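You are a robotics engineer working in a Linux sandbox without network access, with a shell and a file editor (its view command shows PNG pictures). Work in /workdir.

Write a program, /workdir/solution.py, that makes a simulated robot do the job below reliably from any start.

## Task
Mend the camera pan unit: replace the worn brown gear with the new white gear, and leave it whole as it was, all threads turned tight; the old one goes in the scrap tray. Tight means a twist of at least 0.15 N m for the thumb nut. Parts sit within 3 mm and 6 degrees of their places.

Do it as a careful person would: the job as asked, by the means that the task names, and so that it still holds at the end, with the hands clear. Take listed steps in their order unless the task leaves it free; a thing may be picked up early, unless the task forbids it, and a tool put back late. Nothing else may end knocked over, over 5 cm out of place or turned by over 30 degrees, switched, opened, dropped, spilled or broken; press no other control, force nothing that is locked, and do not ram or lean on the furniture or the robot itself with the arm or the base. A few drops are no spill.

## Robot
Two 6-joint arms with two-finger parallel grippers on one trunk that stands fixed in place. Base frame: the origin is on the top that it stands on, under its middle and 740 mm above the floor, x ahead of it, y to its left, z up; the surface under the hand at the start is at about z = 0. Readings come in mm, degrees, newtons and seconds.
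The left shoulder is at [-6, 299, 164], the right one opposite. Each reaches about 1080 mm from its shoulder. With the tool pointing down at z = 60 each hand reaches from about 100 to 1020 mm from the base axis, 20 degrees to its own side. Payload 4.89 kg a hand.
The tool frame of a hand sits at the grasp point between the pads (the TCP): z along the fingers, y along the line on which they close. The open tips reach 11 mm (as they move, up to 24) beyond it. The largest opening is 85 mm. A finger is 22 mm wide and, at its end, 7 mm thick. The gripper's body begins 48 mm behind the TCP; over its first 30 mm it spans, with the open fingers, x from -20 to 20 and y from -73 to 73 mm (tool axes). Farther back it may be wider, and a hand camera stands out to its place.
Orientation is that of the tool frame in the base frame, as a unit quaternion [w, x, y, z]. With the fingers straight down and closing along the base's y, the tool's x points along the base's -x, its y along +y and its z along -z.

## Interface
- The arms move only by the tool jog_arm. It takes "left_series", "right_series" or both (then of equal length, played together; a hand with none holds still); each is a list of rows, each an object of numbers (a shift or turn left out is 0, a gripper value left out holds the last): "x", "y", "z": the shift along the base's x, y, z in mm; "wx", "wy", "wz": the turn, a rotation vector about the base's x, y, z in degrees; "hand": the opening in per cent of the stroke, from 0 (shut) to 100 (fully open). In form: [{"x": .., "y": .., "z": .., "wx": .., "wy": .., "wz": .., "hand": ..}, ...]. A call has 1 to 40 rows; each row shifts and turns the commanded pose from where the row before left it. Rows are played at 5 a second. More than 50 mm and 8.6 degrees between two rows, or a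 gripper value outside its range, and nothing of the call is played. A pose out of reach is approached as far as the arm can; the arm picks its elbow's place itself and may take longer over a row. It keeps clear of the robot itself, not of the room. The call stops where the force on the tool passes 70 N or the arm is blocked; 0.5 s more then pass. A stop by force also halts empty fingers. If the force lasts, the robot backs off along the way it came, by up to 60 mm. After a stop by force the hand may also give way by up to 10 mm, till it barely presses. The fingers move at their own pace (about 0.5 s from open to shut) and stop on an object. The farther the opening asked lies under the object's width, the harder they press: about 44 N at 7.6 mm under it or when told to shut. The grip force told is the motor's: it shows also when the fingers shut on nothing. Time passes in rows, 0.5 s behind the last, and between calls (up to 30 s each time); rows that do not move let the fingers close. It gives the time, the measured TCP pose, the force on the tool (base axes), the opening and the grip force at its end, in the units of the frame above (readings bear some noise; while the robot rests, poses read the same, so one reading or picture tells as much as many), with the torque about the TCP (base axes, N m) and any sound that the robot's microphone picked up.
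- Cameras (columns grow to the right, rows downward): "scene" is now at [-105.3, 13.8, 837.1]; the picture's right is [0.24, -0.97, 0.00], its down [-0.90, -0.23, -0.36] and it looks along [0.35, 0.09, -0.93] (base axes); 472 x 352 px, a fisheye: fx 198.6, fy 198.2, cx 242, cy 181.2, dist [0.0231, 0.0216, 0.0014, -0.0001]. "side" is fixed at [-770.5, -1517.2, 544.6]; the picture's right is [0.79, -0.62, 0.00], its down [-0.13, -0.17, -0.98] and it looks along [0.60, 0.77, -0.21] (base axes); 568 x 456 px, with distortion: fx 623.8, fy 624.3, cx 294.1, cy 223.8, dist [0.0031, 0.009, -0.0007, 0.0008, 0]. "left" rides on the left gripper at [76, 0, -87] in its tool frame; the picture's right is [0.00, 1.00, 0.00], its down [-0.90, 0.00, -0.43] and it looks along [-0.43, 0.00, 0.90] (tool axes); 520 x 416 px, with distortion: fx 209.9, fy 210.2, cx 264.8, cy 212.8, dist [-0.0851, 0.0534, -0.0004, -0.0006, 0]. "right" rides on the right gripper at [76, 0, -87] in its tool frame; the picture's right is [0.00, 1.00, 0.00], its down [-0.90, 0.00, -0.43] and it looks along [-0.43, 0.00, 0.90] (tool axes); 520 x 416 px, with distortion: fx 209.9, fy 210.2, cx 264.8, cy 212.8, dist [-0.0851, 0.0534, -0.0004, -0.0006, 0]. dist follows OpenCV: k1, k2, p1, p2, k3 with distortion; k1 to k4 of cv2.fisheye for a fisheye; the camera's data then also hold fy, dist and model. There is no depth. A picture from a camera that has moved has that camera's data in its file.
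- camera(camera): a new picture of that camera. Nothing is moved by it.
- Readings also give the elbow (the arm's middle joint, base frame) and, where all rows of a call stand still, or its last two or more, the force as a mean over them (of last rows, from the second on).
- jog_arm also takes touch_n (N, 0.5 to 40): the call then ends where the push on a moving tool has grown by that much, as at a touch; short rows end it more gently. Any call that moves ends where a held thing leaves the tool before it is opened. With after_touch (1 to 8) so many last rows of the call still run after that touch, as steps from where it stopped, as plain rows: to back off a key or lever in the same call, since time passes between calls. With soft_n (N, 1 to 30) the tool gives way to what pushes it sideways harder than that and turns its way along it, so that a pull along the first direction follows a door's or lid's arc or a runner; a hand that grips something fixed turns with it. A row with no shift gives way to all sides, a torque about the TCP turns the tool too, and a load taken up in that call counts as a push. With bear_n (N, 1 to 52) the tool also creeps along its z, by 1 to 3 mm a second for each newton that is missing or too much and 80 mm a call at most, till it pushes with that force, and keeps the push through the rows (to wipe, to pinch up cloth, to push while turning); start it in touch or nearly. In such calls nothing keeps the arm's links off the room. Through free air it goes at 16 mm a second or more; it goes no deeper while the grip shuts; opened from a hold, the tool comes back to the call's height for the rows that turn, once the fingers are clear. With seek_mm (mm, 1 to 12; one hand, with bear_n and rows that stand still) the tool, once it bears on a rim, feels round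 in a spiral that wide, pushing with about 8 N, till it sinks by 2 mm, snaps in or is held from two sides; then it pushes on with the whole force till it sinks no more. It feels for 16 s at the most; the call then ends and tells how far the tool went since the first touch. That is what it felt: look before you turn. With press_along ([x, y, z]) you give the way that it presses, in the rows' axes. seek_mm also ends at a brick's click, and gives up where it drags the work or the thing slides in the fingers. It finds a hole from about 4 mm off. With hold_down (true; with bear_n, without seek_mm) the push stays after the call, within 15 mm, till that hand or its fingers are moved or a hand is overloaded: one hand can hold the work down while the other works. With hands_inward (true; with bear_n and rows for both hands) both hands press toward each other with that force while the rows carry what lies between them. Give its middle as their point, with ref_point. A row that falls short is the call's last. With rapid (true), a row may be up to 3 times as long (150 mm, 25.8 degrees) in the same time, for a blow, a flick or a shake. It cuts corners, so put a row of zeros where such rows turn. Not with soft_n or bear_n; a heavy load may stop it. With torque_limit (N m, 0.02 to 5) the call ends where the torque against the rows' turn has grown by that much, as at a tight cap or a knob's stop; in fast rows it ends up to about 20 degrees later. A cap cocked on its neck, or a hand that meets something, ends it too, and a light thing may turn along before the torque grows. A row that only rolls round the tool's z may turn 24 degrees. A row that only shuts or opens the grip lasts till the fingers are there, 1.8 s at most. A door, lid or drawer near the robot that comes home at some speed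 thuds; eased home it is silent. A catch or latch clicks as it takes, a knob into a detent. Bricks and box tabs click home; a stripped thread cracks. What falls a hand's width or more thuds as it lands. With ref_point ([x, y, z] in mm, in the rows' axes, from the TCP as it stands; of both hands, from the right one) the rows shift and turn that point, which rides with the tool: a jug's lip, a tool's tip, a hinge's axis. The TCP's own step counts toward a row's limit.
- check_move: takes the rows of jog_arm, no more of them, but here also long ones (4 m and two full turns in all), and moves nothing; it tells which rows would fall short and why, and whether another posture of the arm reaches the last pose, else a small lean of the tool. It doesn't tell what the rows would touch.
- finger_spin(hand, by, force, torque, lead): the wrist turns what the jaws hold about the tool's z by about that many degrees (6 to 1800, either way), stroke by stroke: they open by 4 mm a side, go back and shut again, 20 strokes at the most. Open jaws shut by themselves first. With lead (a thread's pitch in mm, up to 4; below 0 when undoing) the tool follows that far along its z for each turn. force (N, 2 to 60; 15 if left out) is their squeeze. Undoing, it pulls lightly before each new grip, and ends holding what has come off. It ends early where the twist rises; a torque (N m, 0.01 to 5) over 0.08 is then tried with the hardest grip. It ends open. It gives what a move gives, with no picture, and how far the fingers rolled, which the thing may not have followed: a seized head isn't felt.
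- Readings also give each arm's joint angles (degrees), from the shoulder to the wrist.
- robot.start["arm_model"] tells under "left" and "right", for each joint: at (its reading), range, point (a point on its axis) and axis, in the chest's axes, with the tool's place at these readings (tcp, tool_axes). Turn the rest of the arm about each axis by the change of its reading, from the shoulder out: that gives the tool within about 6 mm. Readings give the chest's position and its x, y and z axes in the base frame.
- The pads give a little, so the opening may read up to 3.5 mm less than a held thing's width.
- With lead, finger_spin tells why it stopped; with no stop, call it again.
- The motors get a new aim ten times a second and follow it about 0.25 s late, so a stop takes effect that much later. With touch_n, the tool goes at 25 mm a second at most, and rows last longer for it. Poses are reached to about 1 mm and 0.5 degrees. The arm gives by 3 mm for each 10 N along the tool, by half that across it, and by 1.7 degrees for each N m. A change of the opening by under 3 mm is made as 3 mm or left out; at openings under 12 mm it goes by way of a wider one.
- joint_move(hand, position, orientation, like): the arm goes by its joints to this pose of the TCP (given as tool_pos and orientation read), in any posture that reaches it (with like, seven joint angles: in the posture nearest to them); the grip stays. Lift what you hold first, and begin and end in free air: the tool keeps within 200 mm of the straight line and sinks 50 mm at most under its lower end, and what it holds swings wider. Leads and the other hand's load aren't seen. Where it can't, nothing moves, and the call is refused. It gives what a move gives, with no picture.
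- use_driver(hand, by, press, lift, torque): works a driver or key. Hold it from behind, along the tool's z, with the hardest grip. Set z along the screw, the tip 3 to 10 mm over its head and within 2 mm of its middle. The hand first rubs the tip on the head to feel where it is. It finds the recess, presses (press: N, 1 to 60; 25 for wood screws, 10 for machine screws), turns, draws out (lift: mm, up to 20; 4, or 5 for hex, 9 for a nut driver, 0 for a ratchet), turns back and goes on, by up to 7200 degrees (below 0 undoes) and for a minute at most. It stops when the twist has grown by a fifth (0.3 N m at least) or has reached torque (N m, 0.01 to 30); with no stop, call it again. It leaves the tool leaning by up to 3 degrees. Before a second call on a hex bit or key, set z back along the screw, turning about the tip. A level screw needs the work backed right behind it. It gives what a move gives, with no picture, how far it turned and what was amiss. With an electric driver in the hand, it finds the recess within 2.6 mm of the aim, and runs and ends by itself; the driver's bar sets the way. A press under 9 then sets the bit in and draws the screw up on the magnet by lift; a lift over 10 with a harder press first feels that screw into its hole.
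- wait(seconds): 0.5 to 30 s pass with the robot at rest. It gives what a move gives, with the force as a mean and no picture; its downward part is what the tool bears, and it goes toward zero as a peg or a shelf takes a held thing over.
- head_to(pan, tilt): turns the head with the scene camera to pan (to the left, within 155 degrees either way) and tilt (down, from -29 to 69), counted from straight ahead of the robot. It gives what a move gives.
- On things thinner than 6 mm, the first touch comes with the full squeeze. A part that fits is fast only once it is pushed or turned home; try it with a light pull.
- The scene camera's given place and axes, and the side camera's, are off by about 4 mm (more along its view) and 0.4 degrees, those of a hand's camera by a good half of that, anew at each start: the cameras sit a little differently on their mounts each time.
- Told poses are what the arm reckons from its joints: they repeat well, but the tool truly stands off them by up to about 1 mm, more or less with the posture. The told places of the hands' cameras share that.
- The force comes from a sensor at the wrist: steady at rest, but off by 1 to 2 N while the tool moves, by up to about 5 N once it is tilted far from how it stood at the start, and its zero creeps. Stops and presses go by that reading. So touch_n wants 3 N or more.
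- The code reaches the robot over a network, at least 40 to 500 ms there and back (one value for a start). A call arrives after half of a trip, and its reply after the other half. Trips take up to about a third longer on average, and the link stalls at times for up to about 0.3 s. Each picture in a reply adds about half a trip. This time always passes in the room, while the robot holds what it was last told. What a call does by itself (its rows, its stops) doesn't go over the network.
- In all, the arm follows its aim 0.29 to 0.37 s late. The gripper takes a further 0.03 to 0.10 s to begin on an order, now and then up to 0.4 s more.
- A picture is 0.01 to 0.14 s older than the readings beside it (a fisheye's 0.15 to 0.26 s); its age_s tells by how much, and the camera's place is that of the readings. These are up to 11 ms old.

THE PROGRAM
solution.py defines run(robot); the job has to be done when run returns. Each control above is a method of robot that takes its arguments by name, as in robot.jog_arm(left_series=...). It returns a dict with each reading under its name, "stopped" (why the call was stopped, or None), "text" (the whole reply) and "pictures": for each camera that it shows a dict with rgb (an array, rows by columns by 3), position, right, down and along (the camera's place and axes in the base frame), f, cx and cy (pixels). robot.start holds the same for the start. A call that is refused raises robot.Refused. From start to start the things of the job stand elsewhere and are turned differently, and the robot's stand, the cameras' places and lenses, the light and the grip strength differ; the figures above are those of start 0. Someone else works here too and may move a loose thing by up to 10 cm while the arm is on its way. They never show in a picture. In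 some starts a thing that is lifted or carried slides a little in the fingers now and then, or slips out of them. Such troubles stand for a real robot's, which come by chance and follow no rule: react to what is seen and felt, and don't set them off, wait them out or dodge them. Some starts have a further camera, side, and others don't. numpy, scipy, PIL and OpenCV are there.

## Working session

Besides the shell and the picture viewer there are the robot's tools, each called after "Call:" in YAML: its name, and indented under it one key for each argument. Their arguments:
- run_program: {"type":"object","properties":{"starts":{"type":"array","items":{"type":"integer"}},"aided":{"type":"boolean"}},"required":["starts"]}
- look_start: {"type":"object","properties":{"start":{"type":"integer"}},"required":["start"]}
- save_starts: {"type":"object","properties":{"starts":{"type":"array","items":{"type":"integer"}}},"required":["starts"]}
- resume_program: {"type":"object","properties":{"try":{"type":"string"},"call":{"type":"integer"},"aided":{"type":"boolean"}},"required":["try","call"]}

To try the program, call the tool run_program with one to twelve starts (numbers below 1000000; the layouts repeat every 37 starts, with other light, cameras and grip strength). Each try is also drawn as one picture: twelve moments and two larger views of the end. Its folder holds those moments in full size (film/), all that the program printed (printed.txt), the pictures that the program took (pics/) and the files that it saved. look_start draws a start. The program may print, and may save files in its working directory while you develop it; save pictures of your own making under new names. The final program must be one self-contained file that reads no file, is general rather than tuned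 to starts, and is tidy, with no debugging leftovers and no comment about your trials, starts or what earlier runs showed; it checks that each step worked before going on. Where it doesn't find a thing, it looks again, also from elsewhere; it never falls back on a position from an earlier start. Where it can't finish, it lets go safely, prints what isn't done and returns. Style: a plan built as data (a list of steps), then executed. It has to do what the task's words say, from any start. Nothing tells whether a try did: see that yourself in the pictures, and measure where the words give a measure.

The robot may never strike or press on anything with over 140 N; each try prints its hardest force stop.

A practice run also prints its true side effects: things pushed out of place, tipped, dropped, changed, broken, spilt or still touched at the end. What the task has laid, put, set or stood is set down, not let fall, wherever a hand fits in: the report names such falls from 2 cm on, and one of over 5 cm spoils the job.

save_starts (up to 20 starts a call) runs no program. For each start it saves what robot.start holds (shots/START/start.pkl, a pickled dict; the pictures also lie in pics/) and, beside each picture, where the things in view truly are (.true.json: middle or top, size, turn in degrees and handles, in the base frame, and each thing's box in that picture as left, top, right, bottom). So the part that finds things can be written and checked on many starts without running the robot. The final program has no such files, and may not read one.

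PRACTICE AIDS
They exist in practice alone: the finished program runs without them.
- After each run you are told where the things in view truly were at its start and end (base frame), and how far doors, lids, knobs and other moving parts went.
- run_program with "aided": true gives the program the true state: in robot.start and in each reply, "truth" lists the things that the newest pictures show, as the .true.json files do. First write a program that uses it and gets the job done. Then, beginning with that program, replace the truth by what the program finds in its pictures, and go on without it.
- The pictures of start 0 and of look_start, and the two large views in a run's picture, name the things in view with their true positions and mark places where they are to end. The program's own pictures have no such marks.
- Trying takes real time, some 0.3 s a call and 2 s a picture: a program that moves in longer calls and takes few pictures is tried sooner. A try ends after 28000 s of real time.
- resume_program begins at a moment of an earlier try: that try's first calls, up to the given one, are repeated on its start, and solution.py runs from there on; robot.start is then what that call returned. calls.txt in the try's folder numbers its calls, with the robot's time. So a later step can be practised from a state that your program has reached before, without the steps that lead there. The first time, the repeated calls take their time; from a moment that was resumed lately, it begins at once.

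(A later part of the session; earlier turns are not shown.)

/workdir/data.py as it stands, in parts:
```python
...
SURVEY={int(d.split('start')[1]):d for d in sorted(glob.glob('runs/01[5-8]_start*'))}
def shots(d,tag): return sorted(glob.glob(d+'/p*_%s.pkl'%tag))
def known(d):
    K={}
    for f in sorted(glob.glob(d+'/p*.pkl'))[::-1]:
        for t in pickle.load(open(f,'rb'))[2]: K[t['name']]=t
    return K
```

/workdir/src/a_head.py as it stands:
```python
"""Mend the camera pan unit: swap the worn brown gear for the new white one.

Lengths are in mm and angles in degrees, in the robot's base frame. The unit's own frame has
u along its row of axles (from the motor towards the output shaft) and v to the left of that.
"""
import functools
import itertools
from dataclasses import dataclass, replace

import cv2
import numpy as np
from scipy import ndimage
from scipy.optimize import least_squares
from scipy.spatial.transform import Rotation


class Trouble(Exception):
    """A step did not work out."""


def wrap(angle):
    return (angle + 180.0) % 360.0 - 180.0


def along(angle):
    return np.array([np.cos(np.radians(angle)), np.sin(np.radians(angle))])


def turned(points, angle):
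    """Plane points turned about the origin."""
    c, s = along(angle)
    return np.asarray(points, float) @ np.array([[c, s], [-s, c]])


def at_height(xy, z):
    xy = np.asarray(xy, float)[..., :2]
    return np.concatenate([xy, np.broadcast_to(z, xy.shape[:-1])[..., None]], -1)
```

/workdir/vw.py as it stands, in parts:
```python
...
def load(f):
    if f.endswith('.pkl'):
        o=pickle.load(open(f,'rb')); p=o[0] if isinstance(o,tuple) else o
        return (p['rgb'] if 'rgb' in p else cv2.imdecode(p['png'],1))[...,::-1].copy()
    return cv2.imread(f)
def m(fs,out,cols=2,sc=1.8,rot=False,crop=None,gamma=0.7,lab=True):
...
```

```bash
cd /workdir && cat src/c_view.py src/d_find.py src/dev.py
```

```text
# -------------------------------------------------------------------------------------- pictures

@dataclass(frozen=True)
class Pose:
    """Where an upright thing stands: its axis, its turn and the height of its foot."""
    x: float
    y: float
    yaw: float = 0.0
    z: float = 0.0

    @property
    def xy(self):
        return np.array([self.x, self.y])

    def place(self, points):
        points = np.asarray(points, float)
        return at_height(turned(points[..., :2], self.yaw) + self.xy, points[..., 2] + self.z)

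    def local(self, points):
        return turned(np.asarray(points, float)[..., :2] - self.xy, -self.yaw)


# Colours as log(red / green) and log(blue / green), counted from the colour of the mat.
PALETTE = [("mat", 0.0, 0.0), ("mat", -0.3, -0.3), ("grey", 0.72, 0.25), ("blue", -0.4, 1.05), ("red", 2.1, -0.25),
           ("brown", 1.0, -0.25), ("brown", 1.3, -0.8), ("brown", 1.7, -1.15), ("brass", 1.1, -2.2)]


class View:
    """A picture with its camera: `axes` has the picture's right, down and line of sight as rows."""

    def __init__(self, picture):
        self.lens = picture
        self.rgb = picture["rgb"].astype(np.float32)
        self.position = np.array(picture["position"], float)
        self.axes = np.array([picture["right"], picture["down"], picture["along"]], float)
        self.zoom = np.ones(3)

    def colours(self):
        """An image for each named colour: one where the picture has it."""
        red, green, blue = np.moveaxis(np.log(cv2.GaussianBlur(self.rgb, (0, 0), 0.8) + 10), -1, 0)
        tone = np.stack([red - green, blue - green, green], -1)
        greenish = (tone[..., 0] < -0.25) & (np.abs(tone[..., 1] + 0.45) < 0.42) & (green > 3.4)
        if greenish.sum() < 500:
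            raise Trouble("the mat is not in the picture")
        mat = np.median(tone[greenish], axis=0)
        hue, light = (tone[..., :2] - mat[:2]) * 0.72 / (0.05 - mat[0]), green - mat[2]
        nearest = np.argmin([np.linalg.norm(hue - shade, axis=-1) for _, *shade in PALETTE], axis=0)
        names = np.array([name for name, *_ in PALETTE])
        masks = {name: (names == name)[nearest] for name in names}
        masks["light"], masks["dark"] = masks["grey"] & (light > -0.45), masks["grey"] & (light < -0.45)
        return {name: mask.astype(np.float32) for name, mask in masks.items()}

    def rays(self, points):
        return (points - self.position) @ self.axes.T * self.zoom

    def on_plane(self, rays, z):
        way = rays / self.zoom @ self.axes
        return self.position + way * ((z - self.position[2]) / way[..., 2])[..., None]

    def pixels(self, points):
        lens, k = self.lens, self.lens["dist"]
        ray = self.rays(points)
        x, y = np.moveaxis(ray[..., :2] / np.maximum(ray[..., 2:], 1e-3), -1, 0)
        r2 = np.minimum(x * x + y * y, 1e4)
        if lens["model"] == "fisheye":
            angle = np.arctan(np.sqrt(r2))
            gain = angle * np.polyval([*k[::-1], 1.0], angle ** 2) / np.maximum(np.sqrt(r2), 1e-9)
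            x, y = x * gain, y * gain
        else:
            gain = 1 + r2 * (k[0] + r2 * (k[1] + r2 * k[4]))
            x, y = (x * gain + 2 * k[2] * x * y + k[3] * (r2 + 2 * x * x),
                    y * gain + 2 * k[3] * x * y + k[2] * (r2 + 2 * y * y))
        return np.stack([lens["f"] * x + lens["cx"], lens["fy"] * y + lens["cy"]], -1)

    def sample(self, points, image=None):
        """What the picture (or an image laid over it) shows at these points; NaN outside it."""
        image = self.rgb if image is None else image
        pixels = np.clip(self.pixels(points), -9, 9999).astype(np.float32).reshape(len(points), -1, 2)
        values = cv2.remap(image, pixels, None, cv2.INTER_LINEAR, borderValue=(np.nan,) * 4)
        return values.reshape(points.shape[:-1] + image.shape[2:])


class HandView(View):
    """A hand camera's picture, placed from the tool's pose and the camera's mount.

    A mount is seven numbers: how the camera is shifted and turned from where it is meant to sit
    on the tool, and by how many per cent its focal length differs.
    """

    SEAT = np.array([76.0, 0.0, -87.0])
    SEAT_AXES = Rotation.from_euler("y", -25.5, degrees=True).apply([[0, 1, 0], [-1, 0, 0], [0, 0, 1]])
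    MOUNT_SPREAD = np.array([1.5, 1.5, 1.5, 0.3, 0.3, 0.3, 1.0])

    def __init__(self, picture, tool_pos, mount):
        super().__init__(picture)
        self.tool_pos, self.told_axes = tool_pos, self.axes
        self.remount(mount)

    def remount(self, mount):
        self.position = self.tool_pos + self.told_axes.T @ self.SEAT_AXES @ (self.SEAT + mount[:3])
        self.axes = Rotation.from_rotvec(mount[3:6], degrees=True).as_matrix() @ self.told_axes
        self.zoom = np.array([1 + mount[6] / 100, 1 + mount[6] / 100, 1.0])


# An outline is an array of short edge pieces in a thing's own frame: x, y, z, outward nx, ny.

def rectangle(length, width, z, corner=3.0, centre=(0.0, 0.0), pitch=4.0):
    pieces = []
    for side, (half, depth) in enumerate([(width / 2, length / 2), (length / 2, width / 2)] * 2):
        span = half - corner - pitch / 2
        for t in np.linspace(-span, span, max(2, round(2 * span / pitch) + 1)):
            pieces.append([*(turned([depth, t], 90 * side) + centre), z, *along(90 * side)])
    return np.array(pieces)


def circle(diameter, z, centre=(0.0, 0.0), count=24):
    outward = along(np.arange(count) * 360.0 / count).T
    return np.c_[outward * diameter / 2 + centre, np.full(count, z), outward]


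def find_edges(view, outline, pose, reach, smear=2.0):
    """The strongest edge within `reach` of each piece: the pieces that have one, and its rays."""
    step = 0.2
    offsets = np.arange(-reach - 2.0, reach + 2.01, step)
    points, outward = pose.place(outline[:, :3]), at_height(turned(outline[:, 3:], pose.yaw), 0.0)
    sideways = np.cross([0.0, 0.0, 1.0], outward)
    grid = (points[:, None, None] + offsets[:, None, None] * outward[:, None, None]
            + np.linspace(-smear, smear, 5)[:, None] * sideways[:, None, None])
    profile = view.sample(grid).mean(2)
    slope = ndimage.gaussian_filter1d(np.nan_to_num(profile), 0.55 / step, axis=1, order=1) / step
    strength = np.linalg.norm(slope, axis=2)
    peak = 10 + strength[:, 10:-10].argmax(1)
    before, top, after = (strength[np.arange(len(peak)), peak + i] for i in (-1, 0, 1))
    found = np.isfinite(profile).all((1, 2)) & (top > np.maximum(before, after)) & (top > 2.0)
    shift = offsets[peak] + step * 0.5 * (before - after) / np.minimum(before - 2 * top + after, -1e-6)
    return outline[found], view.rays(points + shift[:, None] * outward)[found]


def misfit(view, pieces, rays, pose):
    """How far outside its piece of the outline each found edge lies."""
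    seen = pose.local(view.on_plane(rays, pieces[:, 2] + pose.z))
    return ((seen - pieces[:, :2]) * pieces[:, 3:]).sum(1)


def fit_outline(view, outline, pose, reach=6.0, turns=True):
    """Refine a pose on a picture's edges; also gives the share of the outline that was confirmed."""
    guess = np.array([pose.x, pose.y, pose.yaw, 0.0])
    for reach in (reach, reach / 2, 1.5):
        pieces, rays = find_edges(view, outline, Pose(*guess[:3], pose.z), reach)
        start = guess.copy()

        def errors(p):
            held = (p - [*start[:3], 0.0]) * [0.02, 0.02, 0.02 if turns else 100.0, 0.5]
            return np.r_[misfit(view, pieces, rays, Pose(*p[:3], pose.z)) - p[3], held]

        solution = least_squares(errors, guess, loss="cauchy", f_scale=reach / 6)
        guess = solution.x
    return Pose(*guess[:3], pose.z), (np.abs(solution.fun[:-4]) < 0.6).sum() / len(outline)


def fit_mount(views, outlines, pose, mount):
    """The mount and the poses of the outlines that agree best with pictures from several sides."""
    count = len(outlines)
    guess = np.r_[mount, np.tile([pose.x, pose.y, pose.yaw, 0.0], count)]
    starts = []
    for view in views:
        view.remount(mount)
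        starts.append([fit_outline(view, np.vstack(outlines), pose)[0]] * count)
    for reach in (2.0, 1.2):
        edges = [[find_edges(view, outline, p, reach) for outline, p in zip(outlines, poses)]
                 for view, poses in zip(views, starts)]

        def errors(p):
            things = p[7:].reshape(count, 4)
            out = [0.3 * p[:7] / HandView.MOUNT_SPREAD, 0.3 * things[:, 3], (things[1:, :3] - things[0, :3]).ravel()]
            for view, found in zip(views, edges):
                view.remount(p[:7])
                out += [misfit(view, *e, Pose(*t[:3])) - t[3] for e, t in zip(found, things)]
            return np.concatenate(out)

        guess = least_squares(errors, guess, loss="soft_l1", f_scale=0.3).x
        solution = least_squares(errors, guess, loss="cauchy", f_scale=0.3)
        guess = solution.x
        errors(guess)
        starts = [[Pose(*t[:3]) for t in guess[7:].reshape(count, 4)]] * len(views)
    return guess, np.median(np.abs(solution.fun))


# -------------------------------------------------------------------------------- finding things

class Chart:
    """A square grid on the bench, on which pictures are laid out as seen from above."""

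    def __init__(self, centre, half, pitch):
        self.pitch = pitch
        steps = np.arange(-half, half + pitch / 2, pitch)
        self.points = np.stack(np.meshgrid(steps + centre[0], steps + centre[1], indexing="ij"), -1)

    def layer(self, views, colours, z):
        """How much of these colours the views show at height z; for the mat, whether any view does."""
        seen = np.array([v.sample(at_height(self.points, z), sum(v.colours[c] for c in colours.split()))
                         for v in views])
        if colours == "mat":
            return np.nan_to_num(seen).max(0)
        return np.nansum(seen, 0) / np.maximum(np.isfinite(seen).sum(0), 1)

    def value(self, layer, points):
        cells = (np.asarray(points)[..., :2] - self.points[0, 0]) / self.pitch
        return ndimage.map_coordinates(layer, np.moveaxis(cells, -1, 0), order=1)

    def match(self, views, pattern, yaws, floor=0.0, allowed=1.0):
        """The pose at which a pattern of (colours, z, area, weight) fits best, and its score up to one."""
        layers = [self.layer(views, colours, floor + z) for colours, z, _, _ in pattern]
        reach = max(area.reach for _, _, area, _ in pattern)
        stencil = Chart((0, 0), self.pitch * np.ceil(reach / self.pitch), self.pitch).points
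        best = None, -np.inf
        for yaw in yaws:
            score = 0.0
            for layer, (_, _, area, weight) in zip(layers, pattern):
                kernel = area.covers(turned(stencil, -yaw)).astype(np.float32)
                score += weight * cv2.filter2D(layer.astype(np.float32), -1, kernel / kernel.sum(),
                                               borderType=cv2.BORDER_CONSTANT)
            score = score * allowed / sum(max(weight, 0) for *_, weight in pattern)
            if score.max() > best[1]:
                spot = np.unravel_index(cv2.GaussianBlur(score, (0, 0), 0.7).argmax(), score.shape)
                best = Pose(*self.points[spot], yaw, floor), score.max()
        return best


@dataclass(frozen=True)
class Box:
    """A rectangle in a thing's own frame, or the band of width `band` around it."""
    length: float
    width: float
    u: float = 0.0
    v: float = 0.0
    band: float = 0.0

    @property
    def reach(self):
        return np.hypot(abs(self.u) + self.length / 2, abs(self.v) + self.width / 2) + 1.5 * self.band

    def distance(self, points):
        beyond = np.abs(points - [self.u, self.v]) - [self.length / 2, self.width / 2]
        return np.linalg.norm(np.maximum(beyond, 0), axis=-1)

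    def covers(self, points):
        distance = self.distance(points)
        return (distance > 0) & (distance <= self.band) if self.band else distance == 0


@dataclass(frozen=True)
class Disc:
    """A disc about a thing's axis, with or without a hole."""
    diameter: float
    hole: float = 0.0

    @property
    def reach(self):
        return self.diameter / 2

    def distance(self, points):
        return np.maximum(np.linalg.norm(points, axis=-1) - self.diameter / 2, 0)

    def covers(self, points):
        across = 2 * np.linalg.norm(points, axis=-1)
        return (across >= self.hole) & (across <= self.diameter)


HOUSING_PATTERN = [("mat", 44, Box(190, 80), -1.0), ("mat", 30, Box(200, 90, band=15), 0.5),
                   ("dark", 44, Box(186, 10, v=33), 0.5), ("dark", 44, Box(186, 10, v=-33), 0.5)]
WHOLE_UNIT_PATTERN = HOUSING_PATTERN + [("light", 84, Box(180, 36), 1.0), ("light", 144, Box(40, 30, u=33), 0.3)]
LEAFLET_LEAN = 0.49
LEAFLET_PATTERN = [("mat", 0, Box(420, 90, v=50), -1.0), ("mat", 0, Box(420, 30, v=-20), 1.0),
                   ("light", 0, Box(420, 24, v=16), 0.5), ("light", 180, Box(420, 24, v=180 * LEAFLET_LEAN), 0.5),
                   ("mat", 0, Box(24, 60, u=228, v=30), 0.3), ("mat", 0, Box(24, 60, u=-228, v=30), 0.3)]


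def tray_pattern(colour):
    return [(colour, 12, Box(140, 120), 1.0), (colour, 12, Box(146, 126, band=16), -0.7),
            ("mat", 0, Box(156, 136, band=20), 0.3)]


# ---- development only
import pickle as _pickle


def log(*a):
    with open('log.txt', 'a') as f:
        print(*a, file=f)


class Logged:
    """Wraps the robot: prints each call in short and saves each picture with readings and truth."""

    def __init__(self, robot):
        self._r, self.start, self.Refused = robot, robot.start, robot.Refused
        self.last, self.n, self.tag, self.truth, self.known = robot.start, 0, "", [], {}

    def _line(self, name, kw, o):
        side = kw.get("hand") or ("left" if "left_series" in kw else "right")
        skip = ("t:", "left_", "right_", "chest", "head", "left joints", "right joints")
        ex = " | ".join(l for l in o["text"].split("\n") if not l.startswith(skip))
        ex = ex.replace("the force on the tool changed by as much as was asked; the commanded pose now lies on the row's line, as far along as the tool got", "TOUCH")
        ex = ex.replace("; the commanded pose is now the measured one", "")
        opt = {k: v for k, v in kw.items() if not k.endswith("series") and k != "hand"}
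        q = o[side + "_orientation"]; R = Rotation.from_quat([q[1], q[2], q[3], q[0]]).as_matrix()
        log("  #%d %.0fs %s %s %s yaw %.1f F%s M%s w%.1f %s %s" % (self.n, o["t"], name, side[0], o[side + "_tool_pos"], np.degrees(np.arctan2(-R[1, 0], -R[0, 0])),
              o[side + "_wrist_force"], o[side + "_moment"], o[side + "_grip_width"], opt or "", ex))

    def __getattr__(self, name):
        def call(**kw):
            o = getattr(self._r, name)(**kw)
            self.n += 1
            if name == "camera":
                p = dict(o["pictures"][kw["camera"]]); p["png"] = cv2.imencode(".png", p.pop("rgb"))[1]
                self.truth = o.get("truth", [])
                for t in self.truth:
                    self.known[t["name"]] = t
                r = {k: v for k, v in self.last.items() if k not in ("pictures", "truth", "arm_model")}
                _pickle.dump((p, r, self.truth, kw["camera"]), open("p%03d_%s.pkl" % (self.n, self.tag.replace(" ", "-")), "wb"))
                log("  #%d picture %s %s" % (self.n, kw["camera"], self.tag))
            elif name == "check_move":
                if "fall short" in o["text"]:
                    log("  #%d check: %s" % (self.n, o["text"][:140].replace("\n", " ")))
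            else:
                self.last = o
                if name in ("jog_arm", "finger_spin"):
                    self._line(name[:4], kw, o)
            return o
        return call

    def tell(self, *names):
        for t in self.truth:
            if any(n in t["name"] for n in names):
                log("     T", t["name"], t.get("centre") or t.get("top"), t.get("yaw"), t.get("tilt"), t.get("foot_top_z"))
```

```bash
cd /workdir && cat src/x_survey.py data.py t2.py t5.py vw.py; cat layouts.txt | head -60
```

```text
def run(robot):
    r = Logged(robot)
    arms = {s: Arm(r, s) for s in ("left", "right")}
    def shot(cam, tag, *names):
        r.tag = tag; r.camera(camera=cam); r.tell(*names)
    for a in sorted(arms.values(), key=lambda a: a.radius(a.pos)):
        a.move(at_height(a.pos, 520), a.yaw); a.rest()
    r.head_to(pan=0, tilt=69)
    shot("scene", "scene", "housing", "white", "tray", "leaflet", "rest"); shot("left", "idleL"); shot("right", "idleR")
    K = r.known
    H = np.array(K["pan unit housing"]["centre"][:2]); hy = K["pan unit housing"]["yaw"]
    W = np.array(K["white gear"]["centre"][:2])
    work = max(arms.values(), key=lambda a: a.radius(W))
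    a = work
    def look(xy, z, yaw, tag, *names, off=76):
        p = at_height(xy + off * along(yaw), z)
        if a.reaches([(p, yaw)]):
            a.move(p, yaw); shot(a.side, tag, *names); return True
        log("no reach", tag)
    a.move(at_height(H, 400), a.heading(H))
    look(H, 300, a.heading(H), "unithigh", "housing", "white", off=40)
    H = np.array(K["pan unit housing"]["centre"][:2]); hy = K["pan unit housing"]["yaw"]
    yaws = sorted([hy + k for k in (0, 90, 180, 270)], key=lambda y: a.twist(H, y))
    for i, y in enumerate(yaws):
        look(H, 175, y, "unit%d" % i, "housing", off=76 if (y - hy) % 180 else 50)
    a.move(at_height(a.pos, 300), a.yaw)
    look(H, 300, a.heading(H), "unithigh2", "housing", "white", off=40)
    W = np.array(K["white gear"]["centre"][:2])
    KS = (0, 30, -30, 60, -60, 90, -90, 120, -120, 150, -150)
    for k in KS:
        y = a.heading(W) + k
        if a.reaches([(at_height(W + 76 * along(y), 200), y), (at_height(W + 76 * along(y), 120), y)]):
            break
    else:
        print("white gear cannot be looked at"); return
    a.move(at_height(W + 76 * along(y), 200), y)
    look(W, 120, y, "white", "white", "spares")
    a.move(at_height(a.pos, 200), y)
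    W = np.array(K["white gear"]["centre"][:2])
    for k in KS:
        y = a.heading(W) + k
        if a.reaches([(at_height(W, 200), y), (at_height(W, 37), y)]):
            break
    else:
        print("white gear out of reach"); return
    a.move(at_height(W, 200), y, 30); a.move(at_height(W, 120), y); shot(a.side, "whiteabove", "white", "spares")
    W = np.array(K["white gear"]["centre"][:2])
    a.move(at_height(W, 70), y); a.move(at_height(W, 37), y, step=5, touch_n=6); a.set_opening(0); shot(a.side, "whitegrip", "white")
    a.move(at_height(W, 185), y, step=25); shot(a.side, "whiteair", "white")
    a.move(at_height(H, 200), y); shot(a.side, "whiteair2", "white", "housing")
    a.move(at_height(W, 185), y); shot(a.side, "whiteair3", "white")
    a.move(at_height(W, 50), y); a.move(at_height(W, 30), y, step=4, touch_n=3); a.set_opening(30); a.move(at_height(W, 185), y)
    shot("scene", "scene2", "housing", "white", "tray", "leaflet", "rest")
import glob,pickle,cv2,numpy as np,os
def load(f):
    p,L,T,h=pickle.load(open(f,'rb'))
    if 'png' in p: p=dict(p); p['rgb']=cv2.imdecode(p.pop('png'),1)
    return p,L,T,h
SURVEY={int(d.split('start')[1]):d for d in sorted(glob.glob('runs/01[5-8]_start*'))}
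def shots(d,tag): return sorted(glob.glob(d+'/p*_%s.pkl'%tag))
def known(d):
    K={}
    for f in sorted(glob.glob(d+'/p*.pkl'))[::-1]:
        for t in pickle.load(open(f,'rb'))[2]: K[t['name']]=t
    return K
exec(open('src/a_head.py').read()+open('src/b_arm.py').read()+open('src/c_view.py').read())
from data import *
import time
np.set_printoptions(precision=2,suppress=True,linewidth=200,floatmode='fixed')
def hv(f,m=np.zeros(7)):
    p,L,T,h=load(f); return HandView(p,np.array(L[h+'_tool_pos']),m)
HO=rectangle(188,78,44,corner=1,pitch=3); HO=HO[(np.abs(HO[:,1])>27)&~((HO[:,0]>20)&(HO[:,0]<75)&(HO[:,1]<0))]
PL=rectangle(184,40,84,1,pitch=3); PL=PL[((np.abs(PL[:,0])<91)&((PL[:,0]<5)))|((np.abs(PL[:,1])>11)&(np.abs(PL[:,0])>91))]
NB=np.vstack([circle(6.5,101,(u,0),12) for u in(-78,78)])
M={}
for s,d in sorted(SURVEY.items()):
    K=known(d); H=K['pan unit housing']; P=Pose(*H['centre'][:2],H['yaw'])
    vs=[hv(f) for f in shots(d,'unit?')+shots(d,'unithigh')]
    t0=time.time(); g,md=fit_mount(vs,[HO,PL],P,np.zeros(7)); t0=time.time()-t0
    M[s]=g[:7]
    Hp=Pose(*g[7:10]); e=[]
    for f in shots(d,'unit*'):
        po,q=fit_outline(hv(f,g[:7]),HO,Hp); e.append([*Hp.local(po.xy),po.yaw-Hp.yaw,q])
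    e=np.array(e)
    print(s,len(vs),g[:7],'H',g[7:11]-[P.x,P.y,P.yaw,0],'P',np.r_[Hp.local(g[11:13]),g[13]-g[9],g[14]],'md %.2f %.1fs'%(md,t0),'max',np.abs(e[:,:3]).max(0),'q%.2f'%e[:,3].min())
pickle.dump(M,open('mounts.pkl','wb'))
exec(''.join(open('src/%s.py'%n).read() for n in['a_head','b_arm','c_view','d_find']))
from data import *
import time
np.set_printoptions(precision=0,suppress=True,linewidth=200,floatmode='fixed')
ims=[]
for s,d in sorted(SURVEY.items()):
    K=known(d); t0=time.time()
    def P(n): t=K[n]; return Pose(*(t.get('centre') or t['top'])[:2],t['yaw'])
    vs=[View(load(shots(d,t)[0])[0]) for t in['scene','idleL','idleR']]
    C=Chart((120,0),640,5)
    o=str(s); R={}
    for n,pat,yaws,sym in[('pan unit housing',WHOLE_UNIT_PATTERN,range(0,360,6),360),('spares tray',tray_pattern('blue'),range(0,180,10),180),('pan scrap',tray_pattern('red'),range(0,180,10),180),('pan unit leaflet',LEAFLET_PATTERN,range(0,360,4),360)]:
        p,sc=C.match(vs,pat,yaws); T=P(n); R[n]=p
        o+=' | %s %4.0f %.2f'%(T.local(p.xy),(p.yaw-T.yaw+sym/2)%sym-sym/2,sc)
    print(o,'%.1fs'%(time.time()-t0))
    im=np.stack([C.layer(vs,'blue',12),C.layer(vs,'mat',0)*0.6,C.layer(vs,'red',12)],-1)+0.5*C.layer(vs,'light',0)[...,None]
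    ims.append((np.clip(im,0,1)*255).astype(np.uint8)[::-1,::-1][20:-20])
ims+=[ims[0]*0]*2
cv2.imwrite('v/a.png',np.vstack([np.hstack(ims[i:i+8]) for i in range(0,40,8)]))
import cv2,numpy as np,pickle,sys
def load(f):
    if f.endswith('.pkl'):
        o=pickle.load(open(f,'rb')); p=o[0] if isinstance(o,tuple) else o
        return (p['rgb'] if 'rgb' in p else cv2.imdecode(p['png'],1))[...,::-1].copy()
    return cv2.imread(f)
def m(fs,out,cols=2,sc=1.8,rot=False,crop=None,gamma=0.7,lab=True):
    ims=[]
    for f in fs:
        i=load(f)
        if crop: i=i[crop[1]:crop[3],crop[0]:crop[2]]
        if rot: i=i[::-1,::-1]
        i=cv2.resize(i,None,fx=sc,fy=sc,interpolation=cv2.INTER_CUBIC)
        i=(255*(i/255.)**gamma).astype(np.uint8)
        if lab: cv2.putText(i,f.split('/')[-1],(4,14),0,0.5,(0,255,255),1)
        ims.append(i)
    while len(ims)%cols: ims.append(ims[0]*0)
    cv2.imwrite(out,np.vstack([np.hstack(ims[i:i+cols]) for i in range(0,len(ims),cols)]))
LAY=[[167.0, -79.0, -59.0, 189.0, 235.0, 349.0, -318.0], [261.0, 128.0, -129.0, 200.0, 379.0, 203.0, -135.0], [146.0, -116.0, -104.0, 133.0, 127.0, 286.0, -430.0], [192.0, -149.0, -34.0, 174.0, 156.0, 227.0, -394.0], [234.0, 0.0, -87.0, 223.0, 213.0, 149.0, -265.0], [176.0, -38.0, -24.0, 116.0, 250.0, 253.0, -361.0], [216.0, 53.0, -130.0, 172.0, 253.0, 162.0, -242.0], [206.0, 24.0, -27.0, 107.0, 270.0, 196.0, -388.0], [248.0, -164.0, -110.0, 181.0, 235.0, 253.0, -381.0], [168.0, 31.0, -112.0, 248.0, 320.0, 163.0, -269.0], [199.0, 105.0, -62.0, 190.0, 360.0, 108.0, -289.0], [243.0, 72.0, -109.0, 287.0, 286.0, 253.0, -167.0], [211.0, -89.0, -113.0, 305.0, 303.0, 217.0, -365.0], [245.0, -33.0, -113.0, 141.0, 206.0, 200.0, -249.0], [161.0, -58.0, -33.0, 173.0, 223.0, 217.0, -249.0], [193.0, 34.0, -91.0, 208.0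, 227.0, 330.0, -328.0], [256.0, -56.0, 104.0, 22.0, -232.0, 65.0, 169.0], [182.0, -89.0, -141.0, 213.0, 152.0, 245.0, -386.0], [175.0, -37.0, -114.0, 192.0, 221.0, 250.0, -335.0], [160.0, 66.0, -61.0, 233.0, 320.0, 213.0, -143.0], [180.0, 4.0, 8.0, 152.0, -175.0, 15.0, 177.0], [178.0, 75.0, -164.0, 189.0, 253.0, 227.0, -192.0], [243.0, -62.0, -138.0, 119.0, 226.0, 251.0, -252.0], [314.0, 18.0, -82.0, 318.0, 254.0, 191.0, -207.0], [139.0, -37.0, -79.0, 141.0, 226.0, 238.0, -289.0], [248.0, -112.0, -38.0, 228.0, 160.0, 249.0, -440.0], [157.0, 22.0, -79.0, 327.0, 304.0, 179.0, -195.0], [164.0, -52.0, -138.0, 135.0, 264.0, 275.0, -350.0], [185.0, 87.0, -98.0, 358.0, 254.0, 207.0, -273.0], [229.0, -50.0, -68.0, 121.0, 256.0, 230.0, -276.0], [193.0, -234.0, -128.0, 295.0, 178.0, 225.0, -444.0], [153.0, -3.0, -48.0, 292.0, 311.0, 356.0, -352.0], [286.0, 86.0, -93.0, 140.0, 212.0, 191.0, -130.0], [265.0, 54.0, -64.0, 221.0, 278.0, 235.0, -202.0], [151.0, 55.0, -70.0, 205.0, 279.0, 159.0, -214.0], [152.0, -128.0, -20.0, 310.0, 199.0, 260.0, -389.0], [171.0, 109.0, -147.0, 234.0, 355.0, 283.0, -325.0]]
```

```bash
cd /workdir && ls runs runs/008* runs/009* runs/014* runs/018*/ | head -150; cat start0/pics/000_scene.true.json 2>/dev/null | head -c 5000; ls shots | head -50; ls shots/0 shots/0/pics 2>/dev/null
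```

```text
runs:
002_start1
004_start0
005_start0
006_start0
007_start0
008_start0
009_start0
010_start0
011_start0
012_start0
013_start0
014_start0
015_start0
015_start1
015_start2
016_start10
016_start11
016_start12
016_start13
016_start14
016_start3
016_start4
016_start5
016_start6
016_start7
016_start8
016_start9
017_start15
017_start16
017_start17
017_start18
017_start19
017_start20
017_start21
017_start22
017_start23
017_start24
017_start25
017_start26
018_start27
018_start28
018_start29
018_start30
018_start31
018_start32
018_start33
018_start34
018_start35
018_start36
018_start38

runs/008_start0:
bl0.pkl
bl1.pkl
blue_air.pkl
blue_down.pkl
br0.pkl
br1.pkl
brass_air.pkl
brass_down.pkl
brown_air.pkl
brown_down.pkl
bw0.pkl
bw1.pkl
calls.txt
film
film.png
g0.pkl
g1.pkl
h0.pkl
h1.pkl
h2.pkl
n2.pkl
nut1_air.pkl
nut1_down.pkl
nut2_air.pkl
nut2_down.pkl
p0.pkl
p1.pkl
p2.pkl
p3.pkl
pics
plate_air.pkl
plate_down.pkl
printed.txt
solution.py
sp0.pkl
sp1.pkl
spacer_air.pkl
spacer_down.pkl

runs/009_start0:
calls.txt
film
film.png
h0.pkl
h1.pkl
h2.pkl
h3.pkl
h4.pkl
h5.pkl
h6.pkl
h7.pkl
pics
printed.txt
solution.py
w0.pkl
w1.pkl
w2.pkl
x.pkl

runs/014_start0:
calls.txt
cam_on.pkl
camera_grip.pkl
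camera_top.pkl
film
film.png
nut_grip.pkl
nut_on.pkl
nut_s.pkl
nut_top.pkl
pics
plate_air.pkl
plate_in.pkl
printed.txt
solution.py

runs/018_start27/:
calls.txt
film
film.png
log.txt
p006_scene.pkl
p007_idleL.pkl
p008_idleR.pkl
p012_unithigh.pkl
p015_unit0.pkl
p018_unit1.pkl
p021_unit2.pkl
p024_unit3.pkl
p028_unithigh2.pkl
p035_white.pkl
p040_whiteabove.pkl
p044_whitegrip.pkl
p046_whiteair.pkl
p048_whiteair2.pkl
p050_whiteair3.pkl
p055_scene2.pkl
0
1
10
11
12
13
14
15
16
17
18
19
2
20
21
22
23
24
25
26
27
28
29
3
30
31
32
33
34
35
36
4
5
6
7
8
9
shots/0:
pics
start.pkl

shots/0/pics:
000_left.json
000_left.png
000_left.true.json
000_right.json
000_right.png
000_right.true.json
000_scene.json
000_scene.png
000_scene.true.json
000_side.json
000_side.png
000_side.true.json
```

View /workdir/start0/pics/000_scene.png

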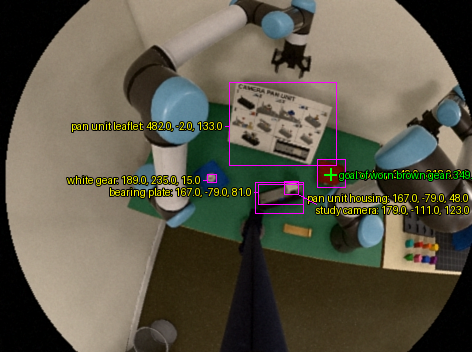

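```bash
cd /workdir && cat shots/0/pics/000_scene.true.json | python3 -c "
import json,sys
for t in json.load(sys.stdin): print(t)
" ; tail -n 90 runs/008_start0/solution.py; python3 -c "
from vw import *
import glob
d='runs/008_start0/'
m([d+x+'.pkl' for x in ['n2','p0','p2','sp0','br0','bl0','bw0','g0','h0']],'v/a.png',3,1.25)
"
```

```text
time_s
things
DOWN=np.diag([-1.,1,-1])
def Rz(a): return Rot.from_euler('z',a,degrees=True).as_matrix()
def Ry(a): return Rot.from_euler('y',a,degrees=True).as_matrix()
def Rx(a): return Rot.from_euler('x',a,degrees=True).as_matrix()
class B:
    def __init__(s,robot,h='left'):
        s.r=robot; s.last=robot.start; s.h=h; s.truth=robot.start.get('truth',[])
        if h+'_tool_pos' not in s.last: s.last=robot.wait(seconds=0.5)
    def pose(s): return np.array(s.last[s.h+'_tool_pos'],float), q2R(s.last[s.h+'_orientation'])
    def rows(s,p,R=None,hand=None,step=40,ang=8):
        p0,R0=s.pose()
        d=np.array(p,float)-p0
        w=np.zeros(3) if R is None else Rot.from_matrix(R@R0.T).as_rotvec(degrees=True)
        n=int(max(1,np.ceil(np.linalg.norm(d)/step),np.ceil(np.linalg.norm(w)/ang)))
        row=dict(x=d[0]/n,y=d[1]/n,z=d[2]/n,wx=w[0]/n,wy=w[1]/n,wz=w[2]/n)
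        row={k:float(v) for k,v in row.items()}
        if hand is not None: row['hand']=hand
        return [dict(row) for _ in range(n)]
    def show(s,tag=''):
        L=s.last;h=s.h
        ex=[l for l in L['text'].split('\n') if not l.startswith(('t:','left_','right_','chest','head','left joints','right joints'))]
        print(tag,L['t'],L[h+'_tool_pos'],'F',L[h+'_wrist_force'],'M',L[h+'_moment'],'w',L[h+'_grip_width'],'g',L[h+'_gripper_force'],' | '.join(ex).replace("the force on the tool changed by as much as was asked; the commanded pose now lies on the row's line, as far along as the tool got",'TOUCH'))
    def jog(s,rows,q=False,**k):
        s.last=s.r.jog_arm(**{s.h+'_series':rows},**k)
        if not q or s.last['stopped']: s.show('jog')
        return s.last
    def go(s,p,R=None,hand=None,step=40,ang=8,q=True,**k):
        return s.jog(s.rows(p,R,hand,step,ang),q=q,**k)
    def spin(s,**k):
        s.last=s.r.finger_spin(hand=s.h,**k); s.show('spin')
    def cam(s,name,*ns):
        o=s.r.camera(camera=s.h); p=o['pictures'][s.h]; s.truth=o.get('truth',[])
        pickle.dump((p,{k:v for k,v in s.last.items() if k not in('pictures','truth')},s.truth,s.h),open(name+'.pkl','wb'))
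        for t in s.truth:
            if any(n in t['name'] for n in ns): print('   T',name,t['name'],t.get('centre'),t.get('size'),t.get('yaw'),t.get('tilt'),t.get('foot_top_z'))
        return p
def run(robot):
    b=B(robot)
    c=np.array([167,-79.5,0.]); U=Rz(-59.6)
    def park(xy,z,R,op,name,*ns):
        p,_=b.pose(); b.go([p[0],p[1],170],step=15)
        b.go([*xy,170],R); b.cam(name+'_air',*ns); b.go([*xy,z+12],R); b.jog([dict(z=-5)]*5,touch_n=3)
        b.jog([dict(hand=op)]); b.cam(name+'_down',*ns); b.go([*xy,170],R)
    R=Rz(-59.6)@DOWN
    park([300,-10],32,R,45,'nut1','nut')
    b.go(c+U@[-78,0,170],Rz(-149.6)@DOWN)
    b.go(c+U@[-78,0,113],step=20)
    for i in range(5):
        b.spin(by=-1800,lead=-1.0,torque=0.6,force=20)
        if b.last['left_grip_width']<23: break
    b.cam('n2','nut','housing')
    park([300,-60],32,R,45,'nut2','nut')
    b.go(c+U@[-10,0,170],Rz(-149.6)@DOWN);  b.cam('p0','plate','housing')
    b.go(c+U@[0,0,130],Rz(-149.6)@DOWN);  b.cam('p1')
    b.go(c+U@[-5,0,170],R,hand=65)
    b.go(c+U@[-5,0,99],R,step=20); b.cam('p2')
    b.jog([dict(hand=38)])
    for i in range(6):
        b.jog([dict(z=3)]*2+[{},{}]); 
    b.cam('p3','plate','gear','spacer','housing')
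    park([220,100],22,R,65,'plate','plate')
    b.go(c+U@[0,0,170],Rz(-149.6)@DOWN,hand=100);  b.cam('g0','gear','spacer','housing')
    b.go(c+U@[0,0,130]);  b.cam('g1')
    b.go(c+U@[-27,0,170],R,hand=35)
    b.go(c+U@[-27,0,93.5],R,step=20); b.cam('sp0')
    b.jog([dict(hand=8)]); b.jog([dict(z=2)]*8); b.cam('sp1','spacer')
    park([260,-100],25,R,35,'spacer','spacer')
    b.go(c+U@[33,0,170],R,hand=35)
    b.go(c+U@[33,0,118],R,step=20); b.cam('br0')
    b.jog([dict(hand=8)]); 
    for i in range(4): b.jog([dict(z=3)]*2+[{},{}])
    b.cam('br1','brass','blue')
    park([290,-160],56,R,35,'brass','brass')
    b.go(c+U@[1.7,0,170],R,hand=35)
    b.go(c+U@[1.7,0,87],R,step=20); b.cam('bl0')
    b.jog([dict(hand=10)]); 
    for i in range(4): b.jog([dict(z=3)]*2+[{},{}])
    b.cam('bl1','blue','brown')
    park([330,-110],33,R,35,'blue','blue')
    b.go(c+U@[-27,0,170],R,hand=35)
    b.go(c+U@[-27,0,79],R,step=20); b.cam('bw0')
    b.jog([dict(hand=10)]); 
    for i in range(4): b.jog([dict(z=3)]*2+[{},{}])
    b.cam('bw1','brown')
    park([330,-310],37,R,35,'brown','brown')
    b.go(c+U@[0,0,170],Rz(-149.6)@DOWN,hand=100);  b.cam('h0','housing')
    b.go(c+U@[0,0,120]);  b.cam('h1')
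    b.go(c+U@[0,40,120],Rz(-149.6)@Ry(-30)@DOWN)
    b.go(c+U@[0,30,90],Rz(-149.6)@Ry(-45)@DOWN);  b.cam('h2')
    b.go(c+U@[0,0,170],Rz(-149.6)@DOWN)
```

View /workdir/v/a.png

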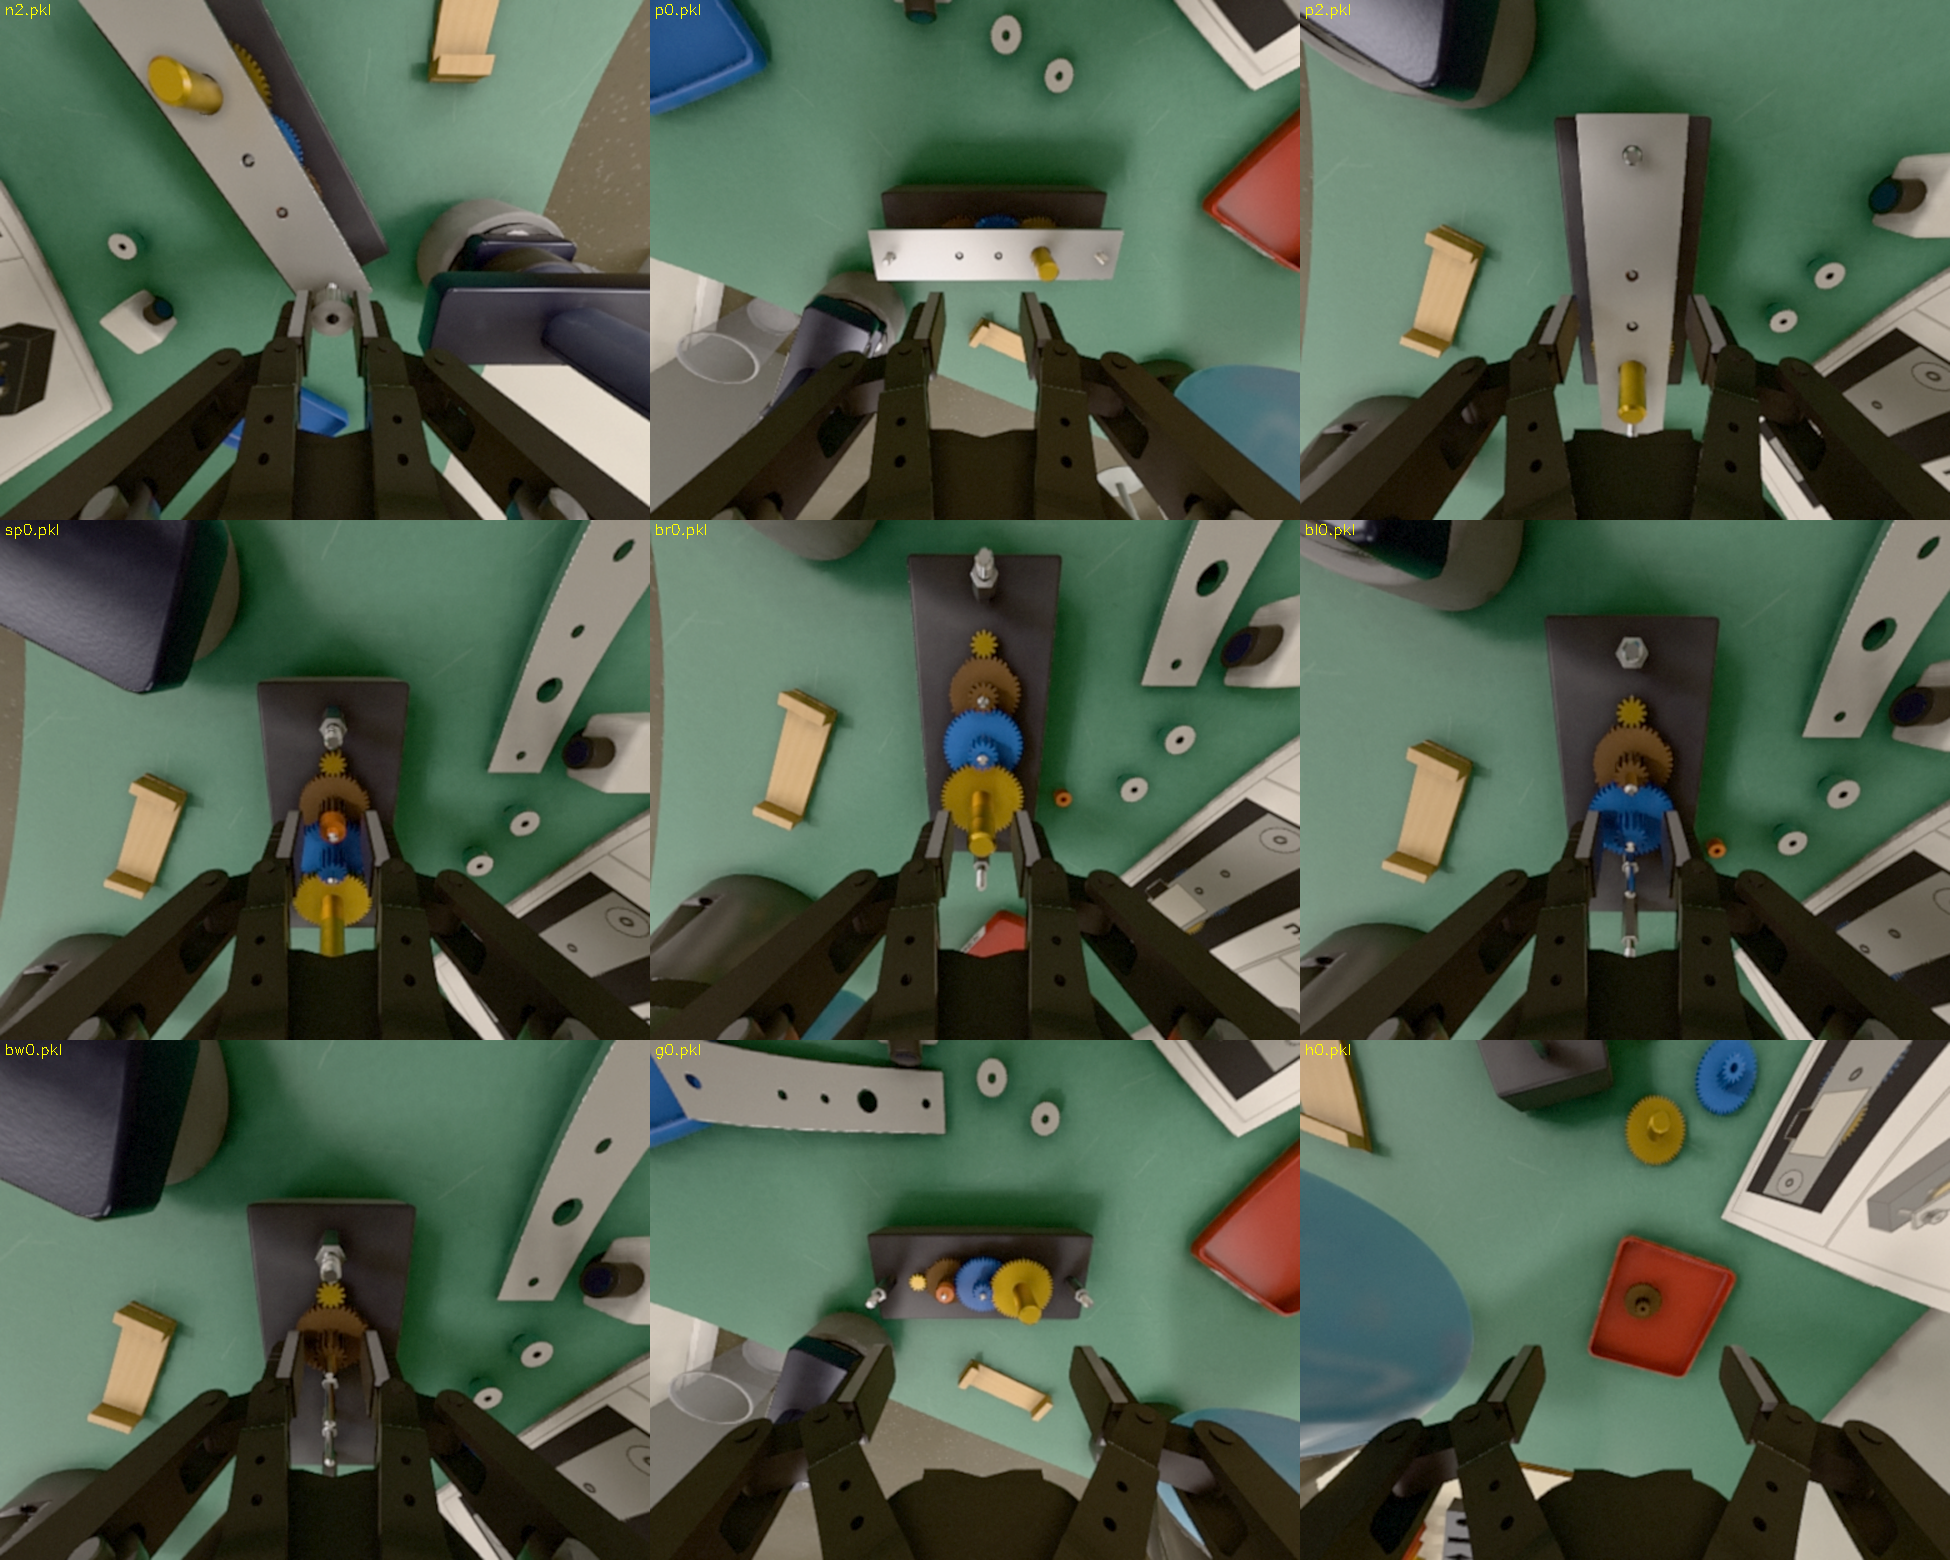

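```bash
cd /workdir && python3 -c "
import pickle,json,numpy as np
s=pickle.load(open('shots/0/start.pkl','rb'))
for k in ('left','right'):
    print(k, s['arm_model'][k])
T=json.load(open('shots/0/pics/000_scene.true.json'))['things']
from data import *
K=known(SURVEY[0])
for t in K.values(): print(t)
for s,d in sorted(SURVEY.items()):
    K=known(d); H=K['pan unit housing']; C=K['study camera']
    print(s,H['centre'][2],round((C['yaw']-H['yaw']+180)%360-180),K['white gear']['centre'][2],end=' | ')
"; python3 -c "
from vw import *
from data import SURVEY,shots
d=SURVEY[14]
m(shots(d,'unit*')+shots(d,'idle*')+['start0/pics/000_left.png'],'v/a.png',3,1.2)
"
```

```text
left {'at': [28.51, 21.07, 0.0, 63.94, 84.93, 90.0, 28.52], 'range': [[-170.0, 170.0], [-95.0, 112.0], [0.0, 0.0], [2.0, 164.0], [-66.0, 273.0], [-170.0, 170.0], [-175.0, 175.0]], 'point': [[60.0, 420.0, 0.0], [-5.9, 298.7, 0.0], [-5.9, 298.7, 0.0], [190.9, 340.9, 396.6], [534.1, 154.5, 430.7], [473.4, 42.9, 430.7], [561.2, -4.8, 330.6]], 'axis': [[0.0, 0.0, -1.0], [0.4774, 0.8787, 0.0], [0.0, 0.0, 0.0], [0.4774, 0.8787, 0.0], [-0.4774, -0.8787, 0.0], [0.8787, -0.4774, -0.0013], [0.0011, -0.0007, 1.0]], 'slides': [False, False, False, False, False, False, False], 'tcp': [561.0, -4.7, 188.6], 'tool_axes': [[-1.0, -0.0001, 0.0011], [-0.0001, 1.0, 0.0007], [-0.0011, 0.0007, -1.0]]}
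right {'at': [-41.09, -9.01, 0.0, 103.26, 94.36, 89.98, -41.01], 'range': [[-170.0, 170.0], [-95.0, 112.0], [0.0, 0.0], [2.0, 164.0], [-66.0, 273.0], [-170.0, 170.0], [-175.0, 175.0]], 'point': [[60.0, -420.0, 0.0], [150.7, -316.0, 0.0], [150.7, -316.0, 0.0], [14.5, -371.0, 419.8], [309.1, -627.9, 390.7], [392.6, -532.2, 390.7], [468.1, -598.0, 290.9]], 'axis': [[0.0, 0.0, 1.0], [0.6572, 0.7537, 0.0], [0.0, 0.0, 0.0], [0.6572, 0.7537, 0.0], [-0.6572, -0.7537, 0.0], [-0.7537, 0.6572, -0.0019], [0.0016, -0.001, -1.0]], 'slides': [False, False, False, False, False, False, False], 'tcp': [468.3, -598.2, 148.9], 'tool_axes': [[-1.0, 0.0013, -0.0016], [0.0013, 1.0, -0.001], [0.0016, -0.001, -1.0]]}
{'name': 'pan unit housing', 'centre': [167.0, -79.0, 48.0], 'size': [190.0, 80.0, 96.0], 'yaw': -59.0, 'tilt': 0, 'foot_top_z': [0.0, 96.0]}
{'name': 'white gear', 'centre': [189.0, 235.0, 15.0], 'size': [40.0, 40.0, 22.0], 'yaw': -129.0, 'tilt': 0, 'foot_top_z': [4.0, 26.0]}
{'name': 'blue gear', 'centre': [168.0, -81.0, 65.0], 'size': [44.0, 44.0, 22.0], 'yaw': -59.0, 'tilt': 0, 'foot_top_z': [54.0, 76.0]}
{'name': 'brass output gear', 'centre': [184.0, -108.0, 87.0], 'size': [48.0, 48.0, 50.0], 'yaw': -59.0, 'tilt': 0, 'foot_top_z': [62.0, 112.0]}
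{'name': 'bearing plate', 'centre': [167.0, -79.0, 81.0], 'size': [184.0, 40.0, 6.0], 'yaw': -59.0, 'tilt': 0, 'foot_top_z': [78.0, 84.0]}
{'name': 'thumb nut', 'centre': [128.0, -12.0, 92.0], 'size': [22.0, 22.0, 18.0], 'yaw': -59.0, 'tilt': 0, 'foot_top_z': [83.0, 101.0]}
{'name': 'study camera', 'centre': [179.0, -111.0, 123.0], 'size': [44.0, 44.0, 43.0], 'yaw': -59.0, 'tilt': 0, 'foot_top_z': [101.0, 144.0]}
{'name': 'worn brown gear', 'centre': [153.0, -56.0, 57.0], 'size': [40.0, 40.0, 22.0], 'yaw': -59.0, 'tilt': 0, 'foot_top_z': [46.0, 68.0]}
{'name': 'pan scrap', 'top': [349.0, -318.0, 4.0], 'size': [134.0, 114.0], 'yaw': -90.0}
{'name': 'spares tray', 'centre': [189.0, 235.0, 9.0], 'size': [140.0, 120.0, 18.0], 'yaw': -129.0, 'tilt': 0, 'foot_top_z': [0.0, 18.0]}
{'name': 'pan unit leaflet', 'centre': [482.0, -2.0, 133.0], 'size': [420.0, 193.0, 265.0], 'yaw': -93.0, 'tilt': 0, 'foot_top_z': [0.0, 265.0]}
{'name': 'plate rest', 'centre': [45.0, -190.0, 9.0], 'size': [122.0, 34.0, 18.0], 'yaw': -90.0, 'tilt': 0, 'foot_top_z': [0.0, 18.0]}
{'name': 'scrap tray', 'centre': [349.0, -318.0, 9.0], 'size': [140.0, 120.0, 18.0], 'yaw': -90.0, 'tilt': 0, 'foot_top_z': [0.0, 18.0]}
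0 48.0 0 15.0 | 1 48.0 0 15.0 | 2 48.0 0 15.0 | 3 48.0 0 15.0 | 4 48.0 0 15.0 | 5 48.0 0 15.0 | 6 48.0 0 15.0 | 7 48.0 0 15.0 | 8 48.0 0 15.0 | 9 48.0 0 15.0 | 10 48.0 0 15.0 | 11 48.0 0 15.0 | 12 48.0 0 15.0 | 13 48.0 0 15.0 | 14 48.0 0 15.0 | 15 48.0 0 15.0 | 16 48.0 0 15.0 | 17 48.0 0 15.0 | 18 48.0 0 15.0 | 19 48.0 0 15.0 | 20 48.0 0 15.0 | 21 48.0 0 15.0 | 22 48.0 0 15.0 | 23 48.0 0 15.0 | 24 48.0 0 15.0 | 25 48.0 0 15.0 | 26 48.0 0 15.0 | 27 48.0 0 15.0 | 28 48.0 0 15.0 | 29 48.0 0 15.0 | 30 48.0 0 15.0 | 31 48.0 0 15.0 | 32 48.0 0 15.0 | 33 48.0 0 15.0 | 34 48.0 0 15.0 | 35 48.0 0 15.0 | 36 48.0 0 15.0 | 38 48.0 0 15.0 | 
```

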